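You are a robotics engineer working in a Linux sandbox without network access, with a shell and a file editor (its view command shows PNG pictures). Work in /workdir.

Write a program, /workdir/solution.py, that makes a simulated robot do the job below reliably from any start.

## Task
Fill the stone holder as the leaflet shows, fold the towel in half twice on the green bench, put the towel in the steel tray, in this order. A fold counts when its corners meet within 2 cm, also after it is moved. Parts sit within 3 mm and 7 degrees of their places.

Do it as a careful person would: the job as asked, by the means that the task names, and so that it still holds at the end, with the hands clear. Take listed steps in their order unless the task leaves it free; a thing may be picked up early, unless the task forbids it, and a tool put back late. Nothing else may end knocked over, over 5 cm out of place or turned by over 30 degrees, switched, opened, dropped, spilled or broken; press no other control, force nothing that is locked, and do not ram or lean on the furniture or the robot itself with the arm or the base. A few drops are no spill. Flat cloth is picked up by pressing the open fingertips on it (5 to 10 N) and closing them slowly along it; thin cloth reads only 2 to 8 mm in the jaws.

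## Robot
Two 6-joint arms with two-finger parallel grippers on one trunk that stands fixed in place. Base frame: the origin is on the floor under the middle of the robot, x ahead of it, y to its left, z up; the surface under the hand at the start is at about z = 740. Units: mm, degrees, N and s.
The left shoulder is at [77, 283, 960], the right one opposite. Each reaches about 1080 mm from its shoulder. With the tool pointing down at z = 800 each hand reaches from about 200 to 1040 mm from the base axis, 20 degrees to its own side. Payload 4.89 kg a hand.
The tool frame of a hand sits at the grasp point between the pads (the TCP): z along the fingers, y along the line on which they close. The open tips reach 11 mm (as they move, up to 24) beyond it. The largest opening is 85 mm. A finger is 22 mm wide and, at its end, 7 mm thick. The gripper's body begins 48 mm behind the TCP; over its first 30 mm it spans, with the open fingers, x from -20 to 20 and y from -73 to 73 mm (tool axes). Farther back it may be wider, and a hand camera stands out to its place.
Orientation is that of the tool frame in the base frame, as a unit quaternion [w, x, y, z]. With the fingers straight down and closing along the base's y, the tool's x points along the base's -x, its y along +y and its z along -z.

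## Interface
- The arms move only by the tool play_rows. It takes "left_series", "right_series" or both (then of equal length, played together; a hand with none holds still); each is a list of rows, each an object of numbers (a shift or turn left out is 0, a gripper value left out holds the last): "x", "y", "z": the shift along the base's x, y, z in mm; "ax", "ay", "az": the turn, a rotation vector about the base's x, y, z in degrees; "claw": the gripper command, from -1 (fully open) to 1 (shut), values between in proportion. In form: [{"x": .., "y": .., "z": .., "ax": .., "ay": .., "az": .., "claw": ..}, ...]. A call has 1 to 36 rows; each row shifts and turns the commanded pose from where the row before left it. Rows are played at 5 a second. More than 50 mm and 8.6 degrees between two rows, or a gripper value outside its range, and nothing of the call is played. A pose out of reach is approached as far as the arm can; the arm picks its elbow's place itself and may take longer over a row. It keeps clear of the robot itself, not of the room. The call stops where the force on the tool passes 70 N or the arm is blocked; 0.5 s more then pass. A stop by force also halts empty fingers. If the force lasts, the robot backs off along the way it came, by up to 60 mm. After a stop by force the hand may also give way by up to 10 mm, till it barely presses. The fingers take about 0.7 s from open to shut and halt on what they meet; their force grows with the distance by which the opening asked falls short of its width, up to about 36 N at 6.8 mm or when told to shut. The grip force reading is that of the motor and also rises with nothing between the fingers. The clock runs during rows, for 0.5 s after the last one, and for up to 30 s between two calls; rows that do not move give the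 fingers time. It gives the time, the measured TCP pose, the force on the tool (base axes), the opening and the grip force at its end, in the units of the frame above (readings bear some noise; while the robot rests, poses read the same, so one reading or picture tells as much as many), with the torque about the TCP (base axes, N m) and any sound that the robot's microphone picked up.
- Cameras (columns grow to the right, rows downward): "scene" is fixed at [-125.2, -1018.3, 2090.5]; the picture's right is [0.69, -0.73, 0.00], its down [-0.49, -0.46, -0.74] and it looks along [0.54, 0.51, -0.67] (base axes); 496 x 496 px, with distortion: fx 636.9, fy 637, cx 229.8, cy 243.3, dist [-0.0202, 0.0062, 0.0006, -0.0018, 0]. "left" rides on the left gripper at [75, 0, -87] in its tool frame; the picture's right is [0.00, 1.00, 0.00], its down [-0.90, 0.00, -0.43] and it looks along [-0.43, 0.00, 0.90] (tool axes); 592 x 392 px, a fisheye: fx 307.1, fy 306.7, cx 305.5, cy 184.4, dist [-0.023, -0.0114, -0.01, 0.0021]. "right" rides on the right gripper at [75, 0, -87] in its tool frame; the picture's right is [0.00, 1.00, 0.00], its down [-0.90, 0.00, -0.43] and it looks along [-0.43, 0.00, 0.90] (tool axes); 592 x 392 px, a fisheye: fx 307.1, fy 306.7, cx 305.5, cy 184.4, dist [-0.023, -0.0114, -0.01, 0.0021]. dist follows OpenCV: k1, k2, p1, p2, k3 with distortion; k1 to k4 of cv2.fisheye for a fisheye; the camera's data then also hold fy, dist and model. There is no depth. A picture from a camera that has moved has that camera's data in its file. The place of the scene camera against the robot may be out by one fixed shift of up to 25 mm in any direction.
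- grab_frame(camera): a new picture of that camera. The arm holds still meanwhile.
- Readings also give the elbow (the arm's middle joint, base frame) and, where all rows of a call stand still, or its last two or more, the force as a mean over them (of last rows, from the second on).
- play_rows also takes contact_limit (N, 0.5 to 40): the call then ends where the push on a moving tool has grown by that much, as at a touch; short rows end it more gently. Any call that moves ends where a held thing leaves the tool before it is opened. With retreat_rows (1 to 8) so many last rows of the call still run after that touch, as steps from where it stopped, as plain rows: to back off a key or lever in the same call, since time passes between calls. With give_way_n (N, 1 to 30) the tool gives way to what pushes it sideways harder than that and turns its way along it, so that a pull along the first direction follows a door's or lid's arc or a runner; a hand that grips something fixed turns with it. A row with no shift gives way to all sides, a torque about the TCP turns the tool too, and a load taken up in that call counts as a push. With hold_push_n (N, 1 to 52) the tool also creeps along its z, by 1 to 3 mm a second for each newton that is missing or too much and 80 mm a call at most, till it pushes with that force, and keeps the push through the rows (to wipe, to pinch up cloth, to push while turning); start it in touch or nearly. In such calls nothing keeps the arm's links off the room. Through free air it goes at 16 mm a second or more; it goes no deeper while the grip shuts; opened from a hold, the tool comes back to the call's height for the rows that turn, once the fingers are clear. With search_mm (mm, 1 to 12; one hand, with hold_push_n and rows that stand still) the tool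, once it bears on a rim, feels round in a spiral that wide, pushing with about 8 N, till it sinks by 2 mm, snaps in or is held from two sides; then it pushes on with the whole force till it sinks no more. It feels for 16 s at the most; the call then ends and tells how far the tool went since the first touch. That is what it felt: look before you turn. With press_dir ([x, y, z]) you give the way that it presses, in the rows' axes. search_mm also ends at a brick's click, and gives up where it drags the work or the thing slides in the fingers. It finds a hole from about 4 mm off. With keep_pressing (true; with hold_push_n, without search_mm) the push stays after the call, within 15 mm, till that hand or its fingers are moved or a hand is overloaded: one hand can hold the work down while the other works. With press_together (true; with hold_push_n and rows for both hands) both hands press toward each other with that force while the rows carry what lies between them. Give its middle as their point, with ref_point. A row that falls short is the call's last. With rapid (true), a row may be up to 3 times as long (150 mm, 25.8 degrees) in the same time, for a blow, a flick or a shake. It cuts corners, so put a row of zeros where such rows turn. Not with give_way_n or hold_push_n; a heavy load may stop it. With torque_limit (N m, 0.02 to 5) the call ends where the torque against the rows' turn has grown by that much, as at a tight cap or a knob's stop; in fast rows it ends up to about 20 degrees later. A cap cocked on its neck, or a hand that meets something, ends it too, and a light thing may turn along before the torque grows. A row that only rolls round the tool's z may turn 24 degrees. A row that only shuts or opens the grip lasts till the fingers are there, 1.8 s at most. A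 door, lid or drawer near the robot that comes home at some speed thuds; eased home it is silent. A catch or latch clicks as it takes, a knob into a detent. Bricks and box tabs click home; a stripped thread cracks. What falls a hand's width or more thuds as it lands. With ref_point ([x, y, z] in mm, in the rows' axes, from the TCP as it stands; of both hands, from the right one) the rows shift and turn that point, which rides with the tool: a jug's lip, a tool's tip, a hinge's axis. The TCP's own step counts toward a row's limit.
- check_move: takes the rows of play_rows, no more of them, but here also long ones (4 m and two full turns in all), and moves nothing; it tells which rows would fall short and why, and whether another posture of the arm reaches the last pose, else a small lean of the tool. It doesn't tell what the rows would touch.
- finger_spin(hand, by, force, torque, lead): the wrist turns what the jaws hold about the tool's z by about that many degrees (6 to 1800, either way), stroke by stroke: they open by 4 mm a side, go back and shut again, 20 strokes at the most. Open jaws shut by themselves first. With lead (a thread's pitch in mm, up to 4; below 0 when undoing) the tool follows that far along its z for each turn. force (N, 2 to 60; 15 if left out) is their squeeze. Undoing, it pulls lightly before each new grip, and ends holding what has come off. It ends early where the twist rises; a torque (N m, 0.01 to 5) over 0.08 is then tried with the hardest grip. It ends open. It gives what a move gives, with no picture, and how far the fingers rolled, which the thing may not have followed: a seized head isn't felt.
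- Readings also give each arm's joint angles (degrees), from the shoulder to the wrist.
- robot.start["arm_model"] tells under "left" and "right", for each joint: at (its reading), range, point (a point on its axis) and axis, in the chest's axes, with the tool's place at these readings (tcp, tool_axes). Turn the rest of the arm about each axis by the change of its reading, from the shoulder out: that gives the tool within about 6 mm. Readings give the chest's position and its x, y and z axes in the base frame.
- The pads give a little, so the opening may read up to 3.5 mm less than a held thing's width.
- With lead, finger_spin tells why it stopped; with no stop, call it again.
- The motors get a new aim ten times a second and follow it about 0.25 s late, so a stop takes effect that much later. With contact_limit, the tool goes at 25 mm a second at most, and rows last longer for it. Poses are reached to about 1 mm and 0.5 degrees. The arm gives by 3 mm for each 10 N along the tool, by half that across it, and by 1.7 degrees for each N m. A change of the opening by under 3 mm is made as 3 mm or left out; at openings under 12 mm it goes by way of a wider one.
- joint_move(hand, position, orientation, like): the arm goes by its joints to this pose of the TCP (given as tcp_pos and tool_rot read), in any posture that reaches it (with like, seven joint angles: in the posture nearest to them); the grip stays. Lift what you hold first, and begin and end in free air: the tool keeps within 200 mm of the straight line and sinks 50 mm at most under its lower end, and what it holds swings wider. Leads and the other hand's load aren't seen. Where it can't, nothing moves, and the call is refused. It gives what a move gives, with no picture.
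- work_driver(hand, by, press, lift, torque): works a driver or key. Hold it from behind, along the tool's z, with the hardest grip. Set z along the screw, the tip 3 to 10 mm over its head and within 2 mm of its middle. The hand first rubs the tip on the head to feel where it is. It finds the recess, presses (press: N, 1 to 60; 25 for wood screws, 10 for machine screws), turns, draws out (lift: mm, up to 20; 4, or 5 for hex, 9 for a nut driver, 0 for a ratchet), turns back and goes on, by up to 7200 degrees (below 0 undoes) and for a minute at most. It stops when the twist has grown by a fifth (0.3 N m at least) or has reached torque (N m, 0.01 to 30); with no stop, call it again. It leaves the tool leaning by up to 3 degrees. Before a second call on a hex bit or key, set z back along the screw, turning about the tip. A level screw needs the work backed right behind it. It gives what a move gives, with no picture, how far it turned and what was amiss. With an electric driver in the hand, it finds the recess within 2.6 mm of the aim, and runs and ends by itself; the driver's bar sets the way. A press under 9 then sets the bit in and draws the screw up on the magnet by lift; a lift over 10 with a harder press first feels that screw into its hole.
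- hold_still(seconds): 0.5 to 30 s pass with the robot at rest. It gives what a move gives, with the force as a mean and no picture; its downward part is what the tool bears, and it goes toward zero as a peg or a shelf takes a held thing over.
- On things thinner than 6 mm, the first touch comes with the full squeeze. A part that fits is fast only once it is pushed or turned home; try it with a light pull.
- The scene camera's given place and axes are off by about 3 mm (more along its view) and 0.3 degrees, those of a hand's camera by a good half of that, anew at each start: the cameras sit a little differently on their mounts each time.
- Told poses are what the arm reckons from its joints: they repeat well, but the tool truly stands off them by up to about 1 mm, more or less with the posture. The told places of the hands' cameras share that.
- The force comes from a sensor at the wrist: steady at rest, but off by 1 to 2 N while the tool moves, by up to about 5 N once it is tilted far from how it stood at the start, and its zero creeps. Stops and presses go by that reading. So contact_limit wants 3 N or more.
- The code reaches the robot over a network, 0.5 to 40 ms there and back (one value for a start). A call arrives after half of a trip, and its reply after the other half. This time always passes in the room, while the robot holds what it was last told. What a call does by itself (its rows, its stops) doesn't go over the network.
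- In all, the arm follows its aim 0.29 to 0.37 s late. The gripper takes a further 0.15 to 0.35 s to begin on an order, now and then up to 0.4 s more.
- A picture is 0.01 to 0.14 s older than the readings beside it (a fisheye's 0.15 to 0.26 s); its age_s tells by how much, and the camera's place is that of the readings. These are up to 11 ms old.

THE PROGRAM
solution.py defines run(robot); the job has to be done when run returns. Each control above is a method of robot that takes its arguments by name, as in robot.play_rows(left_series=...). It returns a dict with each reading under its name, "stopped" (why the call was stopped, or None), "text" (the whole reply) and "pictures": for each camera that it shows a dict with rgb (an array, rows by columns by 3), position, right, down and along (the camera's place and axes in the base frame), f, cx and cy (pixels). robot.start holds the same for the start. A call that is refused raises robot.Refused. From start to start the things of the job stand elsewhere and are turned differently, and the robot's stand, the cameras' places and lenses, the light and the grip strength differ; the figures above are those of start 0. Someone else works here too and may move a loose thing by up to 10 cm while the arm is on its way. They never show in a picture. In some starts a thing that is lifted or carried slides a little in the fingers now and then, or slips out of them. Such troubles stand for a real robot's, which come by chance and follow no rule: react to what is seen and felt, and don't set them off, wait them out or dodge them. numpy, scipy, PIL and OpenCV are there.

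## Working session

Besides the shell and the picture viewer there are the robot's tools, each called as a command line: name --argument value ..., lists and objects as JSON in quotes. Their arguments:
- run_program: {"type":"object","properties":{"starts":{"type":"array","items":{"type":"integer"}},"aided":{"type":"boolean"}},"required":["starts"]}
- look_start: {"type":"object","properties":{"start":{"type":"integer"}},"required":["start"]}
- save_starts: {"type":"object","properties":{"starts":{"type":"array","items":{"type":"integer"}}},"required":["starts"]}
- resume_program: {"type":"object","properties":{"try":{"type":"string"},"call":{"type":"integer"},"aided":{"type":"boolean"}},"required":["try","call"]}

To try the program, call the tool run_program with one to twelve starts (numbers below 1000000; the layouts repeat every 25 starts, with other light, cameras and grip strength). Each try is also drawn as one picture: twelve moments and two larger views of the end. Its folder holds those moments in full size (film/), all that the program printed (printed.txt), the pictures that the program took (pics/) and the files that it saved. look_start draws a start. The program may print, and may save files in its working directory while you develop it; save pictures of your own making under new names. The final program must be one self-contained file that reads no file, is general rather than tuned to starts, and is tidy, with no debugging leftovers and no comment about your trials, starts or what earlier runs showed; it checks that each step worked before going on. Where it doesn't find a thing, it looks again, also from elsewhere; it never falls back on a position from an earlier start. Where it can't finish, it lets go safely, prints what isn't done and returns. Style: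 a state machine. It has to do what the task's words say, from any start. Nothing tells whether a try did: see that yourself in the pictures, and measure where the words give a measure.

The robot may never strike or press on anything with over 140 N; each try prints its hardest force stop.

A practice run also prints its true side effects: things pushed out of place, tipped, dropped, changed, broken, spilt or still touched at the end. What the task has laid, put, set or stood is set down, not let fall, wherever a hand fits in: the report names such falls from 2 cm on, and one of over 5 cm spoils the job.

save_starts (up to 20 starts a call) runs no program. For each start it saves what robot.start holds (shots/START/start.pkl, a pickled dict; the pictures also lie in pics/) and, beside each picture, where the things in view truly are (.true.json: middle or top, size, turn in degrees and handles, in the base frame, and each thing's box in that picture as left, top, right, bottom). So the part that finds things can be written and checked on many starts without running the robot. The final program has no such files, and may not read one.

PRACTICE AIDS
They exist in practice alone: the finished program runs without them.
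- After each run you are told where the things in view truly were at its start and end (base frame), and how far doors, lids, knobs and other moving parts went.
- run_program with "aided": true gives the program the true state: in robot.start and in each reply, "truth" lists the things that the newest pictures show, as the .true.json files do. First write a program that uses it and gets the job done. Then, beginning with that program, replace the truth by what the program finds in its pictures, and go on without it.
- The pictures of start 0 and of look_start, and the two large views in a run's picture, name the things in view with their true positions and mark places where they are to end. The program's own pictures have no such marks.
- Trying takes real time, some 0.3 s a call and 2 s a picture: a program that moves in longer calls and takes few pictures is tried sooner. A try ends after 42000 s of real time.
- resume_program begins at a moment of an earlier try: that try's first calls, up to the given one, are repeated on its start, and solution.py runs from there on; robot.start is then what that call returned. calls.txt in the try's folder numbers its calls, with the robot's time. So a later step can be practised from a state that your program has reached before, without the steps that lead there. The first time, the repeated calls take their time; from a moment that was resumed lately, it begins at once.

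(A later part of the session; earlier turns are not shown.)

View /workdir/runs/035_start9/film.png

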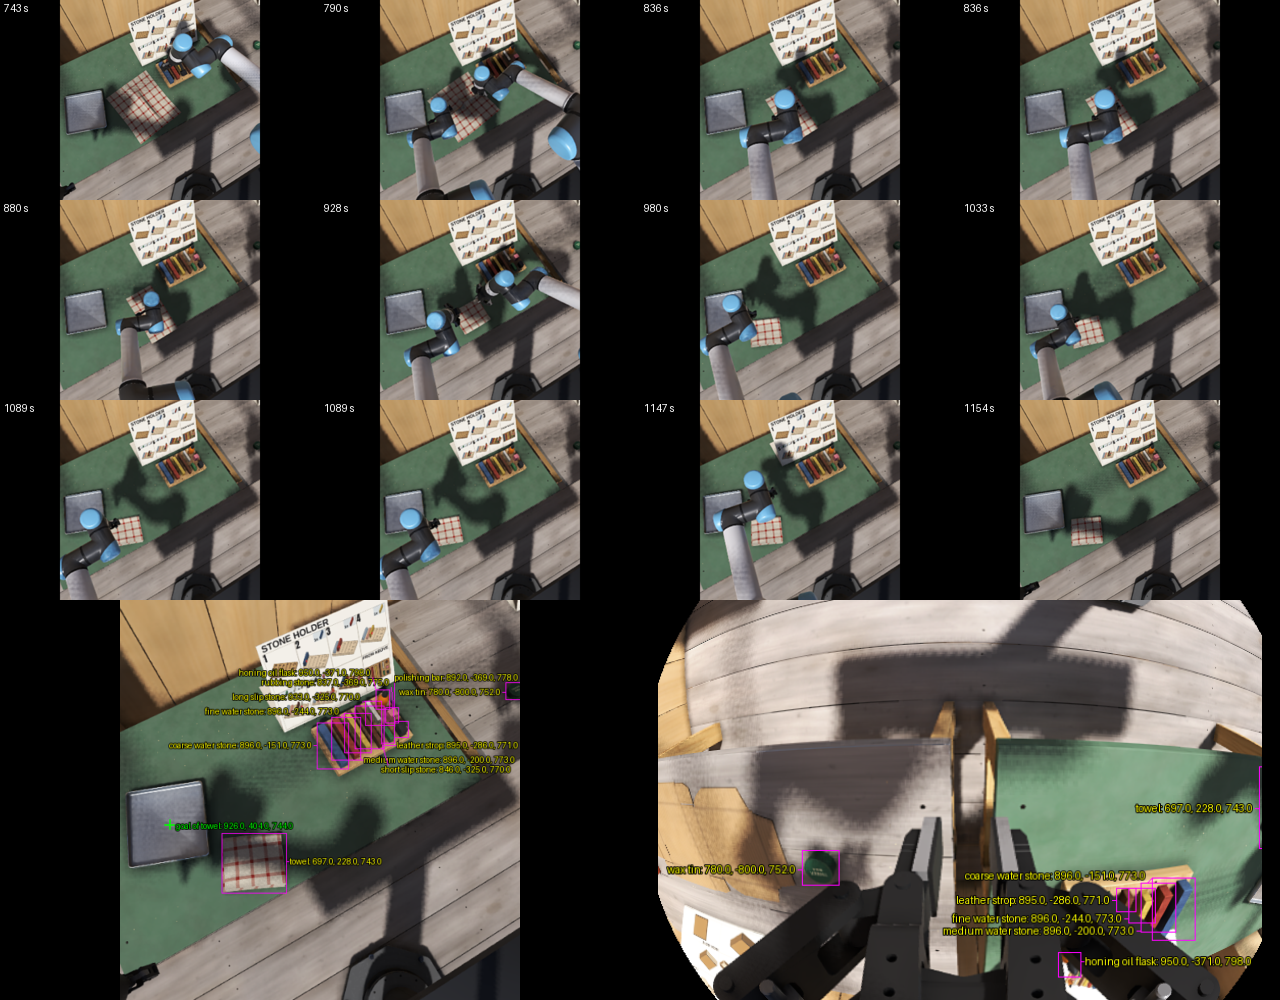

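```bash
cd /workdir && wc -l src/*.py
```

```text
  164 src/a_base.py
  125 src/b1_view.py
  274 src/b2_fit.py
  218 src/b3_parts.py
  107 src/c_arms.py
  257 src/d1_scene.py
   52 src/d2_towel.py
  136 src/e1_job.py
  213 src/e2_parts.py
  195 src/e3_towel.py
    2 src/z_run.py
 1743 total
```

```bash
cd /workdir && cat src/a_base.py src/d1_scene.py src/d2_towel.py
```

```text
"""Fill the stone holder, fold the towel twice and lay it in the steel tray.

The job runs as a state machine (class Job). Every state looks with the hand cameras, acts, checks
the outcome and names the state that follows. Units: mm, degrees, N; poses are in the base frame.
"""
import itertools
import math
from collections import Counter
from dataclasses import dataclass, replace
from functools import cache, cached_property

import cv2
import numpy as np
from scipy.ndimage import gaussian_filter1d, maximum_filter1d
from scipy.optimize import least_squares
from scipy.spatial import ConvexHull
from scipy.spatial.transform import Rotation

# ---------------------------------------------------------------- the things of the job

BENCH = 740.0                                   # height of the bench top
HOLDER_TOP = 768.0
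HOLDER_SIZE = (175.4, 274.2)
POCKET_DEPTH = 20.0
POCKET_PLAY = 2.0
TOWEL_SIZES = ((358.0, 313.0), (182.0, 319.0), (184.0, 163.0))   # flat, folded once and twice
CLOSED_CORNER = 138.5                           # bearing, in its own axes, of the folded towel's closed corner
OVERHANG = 18.5                                 # over the bench's edge: enough to grip, too little to droop
TRAY_SIDE = 235.0
TRAY_RIM = 762.0
CRUISE = 900.0                                  # an empty hand clears everything at this height
STAND_OFF = 100.0                               # from here a hand sees what it is about to take
POCKET_TRIES = (0.0, -1.0, 1.0, -2.0, 2.0)      # sideways shifts for one try after the other


@dataclass(frozen=True)
class Part:
    name: str
    colour: str
    length: float                               # along the pocket
    width: float                                # across it, between the jaws
    height: float
    pocket: tuple                               # middle of its pocket, in the holder's axes
    round: bool = False

    @property
    def size(self):
        return np.array([self.length, self.width, self.height], float)


PARTS = (                                       # in the leaflet's order
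    Part("coarse water stone", "blue", 150, 26, 50, (0.0, 110.25)),
    Part("medium water stone", "red", 140, 22, 50, (0.0, 62.25)),
    Part("fine water stone", "yellow", 130, 18, 50, (0.0, 18.25)),
    Part("leather strop", "brown", 150, 15, 46, (0.0, -23.7)),
    Part("long slip stone", "white", 75, 14, 44, (37.3, -63.75)),
    Part("short slip stone", "green", 50, 16, 44, (-50.0, -63.8)),
    Part("rubbing stone", "black", 34, 24, 55, (-58.0, -107.7)),
    Part("polishing bar", "pink", 26, 28, 60, (-1.7, -107.7)),
    Part("honing oil flask", "orange", 34, 34, 100, (56.3, -107.7), True),
)


class Trouble(Exception):
    """A step did not work as planned."""


# ---------------------------------------------------------------- geometry

SIDE = {"left": 1, "right": -1}
UP = np.array([0.0, 0.0, 1.0])


def heading(angle):
    """The level unit vector at this angle from the base's x."""
    return np.array([math.cos(math.radians(angle)), math.sin(math.radians(angle)), 0.0])


def bearing(vector):
    return math.degrees(math.atan2(vector[1], vector[0]))


def wrap(angle, period=360.0):
    return (angle + period / 2) % period - period / 2


def at_height(point, z):
    return np.array([point[0], point[1], z], float)


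def turn(vector):
    return Rotation.from_rotvec(vector, degrees=True).as_matrix()


def turn_between(start, end):
    return Rotation.from_matrix(end @ start.T).as_rotvec(degrees=True)


def square_to(z, y):
    """The axes with this z and, as near as can be, this y."""
    x = np.cross(y, z)
    x /= np.linalg.norm(x)
    return np.column_stack([x, np.cross(z, x), z])


def lean(toward, angle):
    """The turn that tips an upright tool's wrist toward a bearing."""
    return turn(angle * np.cross(UP, heading(toward)))


def down(camera, tilt=0.0):
    """Fingers down, the camera on the side of this bearing, the wrist tipped that way by tilt."""
    return lean(camera, tilt) @ np.column_stack([heading(camera), heading(camera - 90), -UP])


def tip_reach(opening):
    """How far the fingertips stand beyond the TCP."""
    return float(np.interp(opening, [0, 17, 30, 43, 64, 85], [24.3, 24.2, 23.3, 21.8, 17.8, 11]))


def arm_foot(hand):
    return np.array([60.0, 420.0 * SIDE[hand], 960.0])


def room_to_spare(hand, position, axes):
    """How far a pose lies inside the arm's reach (mm) or its joints' ranges (degrees)."""
    side, along = SIDE[hand], axes[:, 2]
    wrist = position - 242 * along - arm_foot(hand)
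    swing = bearing(wrist) + side * math.degrees(math.asin(min(1, 134 / np.hypot(*wrist[:2]))))
    ahead, across = heading(swing), heading(swing + 90)
    link = np.cross(along, across)
    link /= np.linalg.norm(link)
    out, up = (wrist - 100 * link) @ ahead, (wrist - 100 * link)[2]
    span = math.hypot(out, up)
    elbow = math.acos(np.clip((span ** 2 - 425 ** 2 - 392 ** 2) / (2 * 425 * 392), -1, 1))
    shoulder = math.atan2(out, up) - math.atan2(392 * math.sin(elbow), 425 + 392 * math.cos(elbow))
    pitch = math.degrees(shoulder + elbow - math.atan2(link @ ahead, link[2])) + 90
    roll = math.degrees(math.atan2(side * along @ np.cross(link, axes[:, 0]), -link @ axes[:, 0]))
    return min(817 - span, 2 * (273 - pitch), 2 * (175 - abs(roll)))


def turning(hand, start, end, shares):
    """The tool's axes at these shares of a way; the wrist rolls the way round that its joint allows."""
    def facing(position, axes):
        arm = bearing(position - arm_foot(hand)) + 10 * SIDE[hand]
        return arm + wrap(bearing(axes[:, 1]) - 90 - arm)

    swing = facing(*end) - facing(*start)
    rest = turn_between(start[1], turn(-swing * UP) @ end[1])
    shares = np.asarray(shares)[:, None]
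    return turn(shares * swing * UP) @ turn(shares * rest) @ start[1]


def within_reach(hand, tips, axes, spare=20):
    """The pose with the shut fingertips here, leaning toward the arm's foot as far as it must."""
    toward = bearing(arm_foot(hand) - tips)
    for angle in range(0, 46, 2):
        leaning = lean(toward, angle) @ axes
        position = tips - tip_reach(0) * leaning[:, 2]
        if room_to_spare(hand, position, leaning) >= spare:
            break
    return position, leaning


# ---------------------------------------------------------------- room for hands and parts

def hand_balls(opening):
    """Balls (x, y, z, radius) in the tool's axes that fill the hand, its camera and the wrist."""
    gap, tip = opening / 2, tip_reach(opening)
    balls = [(75, 0, -87, 24), (48, 0, -95, 18), (0, 0, -95, 40), (0, 0, -140, 42), (0, 0, -190, 45),
             (0, 0, -242, 62)] + [(0, y, -68, 21) for y in (-20, 0, 20)]
    for s in (-1, 1):
        balls += [(x, s * (gap + 3.5), tip - z, 3.5) for x in (-8.5, 0, 8.5) for z in (2.5, 12, 22)]
        balls += [(0, s * (gap + 7), tip - 31, 8), (0, s * (gap + 12), tip - 50, 15), (0, s * (36 + gap / 2), -62, 19)]
    return np.array(balls, float)


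def held_as(pose, tool):
    """A part's pose in the tool's axes."""
    return (pose[0] - tool[0]) @ tool[1], tool[1].T @ pose[1]


def part_at(tool, hold):
    return tool[0] + tool[1] @ hold[0], tool[1] @ hold[1]


def tool_at(pose, hold):
    axes = pose[1] @ hold[1].T
    return pose[0] - axes @ hold[0], axes


def upward(axes):
    """Which of a part's own directions points most nearly up."""
    most = np.abs(axes[2]).argmax()
    return np.eye(3)[most] * np.sign(axes[2, most])


def upright_box(part, pose):
    """The upright box (middle, axes, half sizes) round a part."""
    level = pose[1][:2] * part.size
    axes = turn(bearing(level[:, np.linalg.norm(level, axis=0).argmax()]) * UP)
    return pose[0], axes, np.abs(axes.T @ pose[1]) @ part.size / 2


def slab(place, size, top, offset=(0, 0)):
    """A box that stands on the bench at a place (x, y, turn)."""
    axes = turn(place[2] * UP)
    return (at_height(place, (BENCH + top) / 2) + axes @ [*offset, 0], axes,
            np.array([*size, top - BENCH]) / 2)


def lift_needed(balls, positions, axes, boxes, aside, above):
    """For many poses: how much higher the balls must be to clear the bench and the boxes."""
    points = np.reshape(positions, (-1, 1, 3)) + balls[:, :3] @ np.reshape(axes, (-1, 3, 3)).transpose(0, 2, 1)
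    floor = np.tile(BENCH + balls[:, 3], (len(points), 1))
    for middle, box_axes, half in boxes:
        beside = np.linalg.norm(np.maximum(np.abs((points - middle) @ box_axes[:, :2]) - half[:2], 0), axis=2)
        height = np.sqrt(np.maximum(balls[:, 3] ** 2 - np.maximum(beside - aside, 0) ** 2, 0))
        floor = np.where(beside < balls[:, 3] + aside, np.maximum(floor, middle[2] + half[2] + height), floor)
    return (floor + above - points[..., 2]).max(1)


@dataclass
class Grasp:
    hand: str
    hold: tuple                                 # the part's pose in the tool's axes
    width: float
    opening: float
    face: np.ndarray                            # the normal, in the part's axes, of the face that the hand comes from

    def way_out(self, pose):
        """The direction in which the open hand comes and goes."""
        way = pose[1] @ self.face + 0.4 * UP
        return way / np.linalg.norm(way)

    def closed_on(self, pose, tool):
        """The grasp as it has come out: the jaws centre the part and lay it along their pads."""
        position, axes = held_as(pose, tool)
        squared = turn(np.degrees(np.cross(axes @ self.hold[1][1], [0, 1, 0]))) @ axes
        return replace(self, hold=(position * [1, 0, 1], squared))


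def ways_to_grasp(hand, part, pose, for_pocket):
    """Grasps across the part, each with how awkward it is. Those for the pocket come from above, across its width."""
    size, frames = part.size, [np.eye(3)]
    if part.round:
        axis = pose[1][:, 2]
        closings = [heading(90 + a) for a in (0, 30, -30, 60, -60, 90)] if axis[2] > 0.9 else [np.cross(UP, axis)]
        frames = [pose[1].T @ square_to(axis, closing) for closing in closings]
    faces = [(2, 1)] if for_pocket else itertools.permutations(range(3), 2)
    for frame, (outward, across), sign, flip in itertools.product(frames, faces, (1, -1), (1, -1)):
        face, closing = sign * frame[:, outward], flip * frame[:, across]
        if size[across] > 76 or abs(pose[1][2] @ closing) > 0.7 or pose[1][2] @ face < -0.3 or part.round and face[2] < 0:
            continue
        ahead = np.cross(closing, face)
        shifts = (0, 20, -20) if size[3 - outward - across] > 70 else (0,)
        for tilt, gap, shift in itertools.product((15, 25) if for_pocket else (15, 25, 35, 0), (8, 4), shifts):
            axes = np.column_stack([ahead, closing, face]) @ down(180, tilt)
            if outward == 2:
                deepest = 52 if part.round else min(part.height - 27, 30)
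            else:
                deepest = min(size[outward] - 3 - 11 * math.sin(math.radians(tilt)) - 4 * (size[outward] > 23), 30)
            wrist = pose[1] @ axes
            awkward = (abs(wrap(bearing(wrist[:, 1]) - 90)) / 60 + 3 * (1 + wrist[2, 2]) + abs(shift) / 5
                       + (8 - gap) / 2 + abs(tilt - 15) / 15)
            for depth in [deepest] + [less for less in (16, 11) if less < deepest - 2 and not for_pocket]:
                tips = face * (size[outward] / 2 - depth) + ahead * (shift + depth * math.tan(math.radians(tilt)) / 3)
                hold = held_as((np.zeros(3), np.eye(3)), (tips - tip_reach(size[across]) * axes[:, 2], axes))
                grasp = Grasp(hand, hold, size[across], min(size[across] + 2 * gap, 85), face)
                yield awkward + 8 * (1 - depth / deepest), grasp


class Scene:
    """Where everything is, and the grasps and ways that this leaves."""

    def __init__(self):
        self.holder = self.towel = self.tray = self.front = self.sides = None
        self.poses = {}

    def seat(self, part, grasp=None, lift=0.0):
        """The part's pose in its pocket or so far above that; with a grasp, the way round that suits the hand."""
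        axes = turn(self.holder[2] * UP)
        xy = self.holder[:2] + axes[:2, :2] @ part.pocket
        if grasp:
            axes = axes @ square_to(grasp.face, grasp.hold[1][1]).T
        return resting(part, xy, axes, HOLDER_TOP - POCKET_DEPTH + lift)

    def work_area(self, around=(0, 0), reach=np.inf):
        """The plan of the bench before the leaflet, or of its part round a point."""
        return Plan(np.maximum((self.front - 10, self.sides[0] - 10), np.subtract(around[:2], reach)),
                    np.minimum((self.holder[0] + 100, self.sides[1] + 10), np.add(around[:2], reach)))

    def part_boxes(self, but=None):
        return [upright_box(part, pose) for part, pose in self.poses.items() if part != but]

    def boxes(self, but=None):
        boxes = self.part_boxes(but) + [slab(self.holder, HOLDER_SIZE, HOLDER_TOP),
                                        slab(self.holder, (60, 480), BENCH + 60, (135, 30)),
                                        slab(self.holder, (200, 480), BENCH + 280, (265, 30))]
        if self.towel is not None:
            boxes.append(slab(self.towel, TOWEL_SIZES[0], BENCH + 4))
        if self.tray is not None:
            boxes += [slab(self.tray + [0, 0, angle], (6, TRAY_SIDE), TRAY_RIM, (TRAY_SIDE / 2 - 3, 0))
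                      for angle in (0, 90, 180, 270)] + [slab(self.tray, (TRAY_SIDE, TRAY_SIDE), BENCH + 4)]
        return boxes

    def cruise(self):
        return max([CRUISE] + [middle[2] + half[2] + 55 for middle, _, half in self.part_boxes()])

    def on_bench(self, points):
        """How far points lie inside the bench's front and side edges."""
        x, y = points[..., 0], points[..., 1]
        return np.minimum(x - self.front, np.minimum(y - self.sides[0], self.sides[1] - y))

    def has_room(self, grasp, pose, boxes):
        """Whether the open hand can come to the part in this pose and leave again."""
        position, axes = tool_at(pose, grasp.hold)
        way = position + np.array([0, 25, 50, 90])[:, None] * grasp.way_out(pose)
        return (-axes[2, 2] > math.cos(math.radians(71)) and position[1] * SIDE[grasp.hand] > -330
                and all(room_to_spare(grasp.hand, way[k], axes) > 18 for k in (0, -1))
                and lift_needed(hand_balls(grasp.opening), way, [axes] * len(way), boxes, 1.5, 1).max() <= 0)

    def grasps(self, hand, part, pose, for_pocket):
        """The grasps that there is room for, the handiest first."""
        boxes = self.boxes(part)
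        ranked = sorted(ways_to_grasp(hand, part, pose, for_pocket), key=lambda pair: pair[0])
        return (grasp for _, grasp in ranked if self.has_room(grasp, pose, boxes))

    def pocket_grasp(self, part, pose):
        return next(self.grasps("right", part, pose, True), None)

    def free_spots(self, part):
        """Bare places before the holder, those with room and near the part first."""
        steps = itertools.product(np.arange(55, 215, 25), np.arange(-210, 240, 25))
        spots = np.array([[self.front + x, self.holder[1] + y, BENCH] for x, y in steps])
        room = self.on_bench(spots)
        for middle, axes, half in self.boxes(part):
            room = np.minimum(room, np.linalg.norm(np.maximum(np.abs((spots - middle) @ axes)[:, :2] - half[:2], 0), axis=1))
        order = np.argsort(0.08 * np.linalg.norm(spots - self.poses[part][0], axis=1) - np.minimum(room, 60))
        return spots[order[room[order] > 22]]

    def set_downs(self, part, grasp, spot, up):
        """The poses at a spot, with this own direction upward, in which the hand can leave the part."""
        boxes, closing = self.boxes(part), grasp.hold[1][1]
        for angle in (0, 30, -30, 60, -60, 90, -90, 120, -120):
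            axes = turn(angle * UP) @ square_to(up, closing).T
            pose = resting(part, spot, axes)
            rims = np.pad(solids(part)[0].middles, ((0, 0), (0, 1)))
            if (self.on_bench(corners_of(part, pose)).min() > 20 and self.has_room(grasp, pose, boxes)
                    and lift_needed(rims, *pose, boxes, 10, -1)[0] <= 0):
                yield pose

    def detour(self, part):
        """A grasp and a pose on the bench from which the part can go to its pocket, or at least nearer to that."""
        pose, spots = self.poses[part], self.free_spots(part)
        grasps = [grasp for hand in ("right", "left") for grasp in itertools.islice(self.grasps(hand, part, pose, False), 40)]
        for aim in ("upright", "on end", "as it is"):
            for spot, grasp in itertools.product(spots[:40], grasps):
                closing, wrist = grasp.hold[1][1], -grasp.hold[1][2]
                up = {"upright": UP * (1 if part.round else np.sign(wrist[2])),
                      "on end": np.array([np.sign(wrist[0]), 0, 0]),
                      "as it is": grasp.face if part.round else upward(pose[1])}[aim]
                if abs(up @ closing) > 0.1 or up @ wrist < 0.33 or aim == "on end" and part.round:
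                    continue
                for target in self.set_downs(part, grasp, spot, up):
                    if self.pocket_grasp(part, target) or aim == "as it is" and np.linalg.norm(spot[:2] - pose[0][:2]) > 50:
                        return grasp, target
        raise Trouble(f"there is no room to take the {part.name}")

    def place_aside(self, part, grasp):
        """The nearest pose on the bench in which the held part can be left as it is turned now."""
        for spot in self.free_spots(part):
            for target in self.set_downs(part, grasp, spot, upward(self.poses[part][1])):
                return target
        raise Trouble(f"there is no room to leave the {part.name}")

    def low_way(self, part, grasp, start, end):
        """The tool's poses that carry the part from start to above end, low and round what is in the way."""
        rims = np.vstack([solid.middles for solid in solids(part)])[::2] @ grasp.hold[1].T + grasp.hold[0]
        balls = np.vstack([hand_balls(grasp.width), np.pad(rims, ((0, 0), (0, 1)))])
        boxes, ways = self.boxes(part), []
        middle = (start[0] + end[0]) / 2
        swing = 4 * np.linalg.norm(turn_between(start[1], turning(grasp.hand, start, end, [0.25])[0]))
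        vias = [middle + [x, y, 0] for x in (0, -50, 50, -110, 110) for y in (0, -50, 50, -110, 110)]
        for via in vias + [end[0] - [130, 0, 0], end[0] - [0, 70, 0], end[0] - [90, 80, 0]]:
            first = np.linspace(0, 1, 2 + int(max(np.linalg.norm(via - start[0]) / 18, swing / 6)))
            second = np.linspace(0, 1, 2 + int(np.linalg.norm(end[0] - via) / 18))[1:]
            positions = np.vstack([start[0] + first[:, None] * (via - start[0]), via + second[:, None] * (end[0] - via)])
            axes = turning(grasp.hand, start, end, np.r_[first, np.ones(len(second))])
            lift = lift_needed(balls, positions, axes, boxes, 9, 14)
            positions[:, 2] = maximum_filter1d(positions[:, 2] + lift, 3)
            risk = np.maximum(45 - self.on_bench(positions), 0)
            ways.append((np.sum(positions[:, 2] - min(start[0][2], end[0][2]) + 15 + 3 * risk), list(zip(positions, axes))))
        for _, way in sorted(ways, key=lambda pair: pair[0]):
            if all(room_to_spare(grasp.hand, *pose) > 5 for pose in way):
                return way
        raise Trouble(f"there is no way to carry the {part.name}")

    def run_up(self):
        """The bearing along which the folded towel is best drawn into the tray, and its place before that."""
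        options = []
        for course in range(10, 130, 2):
            askew = abs(wrap(course - self.tray[2] - 45, 90))
            distance = 135 + TRAY_SIDE / 2 / math.cos(math.radians(45 - askew))
            place = np.r_[self.tray[:2] - distance * heading(course)[:2], course - CLOSED_CORNER]
            corners = patch_corners(place, TOWEL_SIZES[2])
            room = min(self.on_bench(corners).min(), corners[:, 1].min() - self.holder[1] - HOLDER_SIZE[1] / 2 - 20,
                       *(room_to_spare("left", at_height(xy, BENCH + 130), down(180)) - 15 for xy in (place, corners[3])))
            options.append((askew + 3 * max(5 - room, 0), course, place))
        return min(options, key=lambda option: option[0])[1:]


def has_gone(part, scene, view):
    """Whether the picture should show the part plainly, and does not."""
    pose = scene.poses[part]
    near = np.linalg.norm(pose[0] - view.place) < 330 and view.shows(pose[0])
    if not near or hidden(view.place, corners_of(part, pose), scene.part_boxes(part)).mean() > 0.3:
        return False
    share = Sighting(part, [view]).coloured(pose)
    log("neighbour", part.colour, share)  #DBG
    return share is not None and share < 0.35
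def upright_enough(hand, tips, axes):
    """A spot for a pinch; where the arm must, it leans, but only so that both fingertips stay level."""
    for angle in range(0, 41, 2):
        leaning = lean(bearing(axes[:, 0]), angle) @ axes
        if room_to_spare(hand, tips - 22 * leaning[:, 2], leaning) > 12:
            break
    return tips, leaning


def find_towel(views, expected, folds, shape=None):
    """The towel's corners near where it is expected, if it has the outline of so many folds.

    shape: its corners as they were before it was moved, for a side that cannot be seen now.
    """
    size, z = TOWEL_SIZES[folds], BENCH + (2, 4, 7)[folds]
    plan = Plan(expected[:2] - 380, expected[:2] + 380)
    place = find_patch(plan, bare_bench(views, plan.xy, z), size, expected[2] + np.arange(-45, 46, 3))
    if place is None:
        return None
    shape = patch_corners(place, size) if shape is None else shape
    before = patch_place(shape)[0]
    corners = trace_patch(views, place[:2] + (shape - before[:2]) @ turn((before[2] - place[2]) * UP)[:2, :2], z)
    if corners is None:
        return None
    off = np.linalg.norm(corners - patch_corners(patch_place(corners)[0], size), axis=1)
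    log("outline", folds, off)  #DBG
    return corners if off.max() < 16 else None


def side_middle(views, start, end):
    """The middle of a side of the flat towel, which may be drawn in by a ridge."""
    middle, way = (start + end) / 2, heading(bearing(end - start))[:2]
    _, out = bench_begins(views, middle - 45 * way, middle + 45 * way, 14, BENCH + 2)
    return middle + np.median(out) * np.array([way[1], -way[0]]) if len(out) > 5 else middle


def front_edge(views, guess, y):
    """The x of the bench's front edge about this y."""
    _, out = bench_begins(views, np.array([guess, y - 200]), np.array([guess, y + 200]), 12, BENCH)
    return guess + np.median(out) if len(out) > 15 else guess


def far_end(views, guess, yaw):
    """The right and left corner of the doubled towel's far end."""
    back = 70 * heading(yaw + 180)[:2]
    for reach in (18, 6):
        sides = [trace_side(views, *ends, reach, BENCH + 3)
                 for ends in ((guess[0] + back, guess[0]), guess, (guess[1], guess[1] + back))]
        if None in sides:
            break
        guess = np.array([crossing(sides[0][1], sides[1][0]), crossing(sides[1][1], sides[2][0])])
    return guess
```

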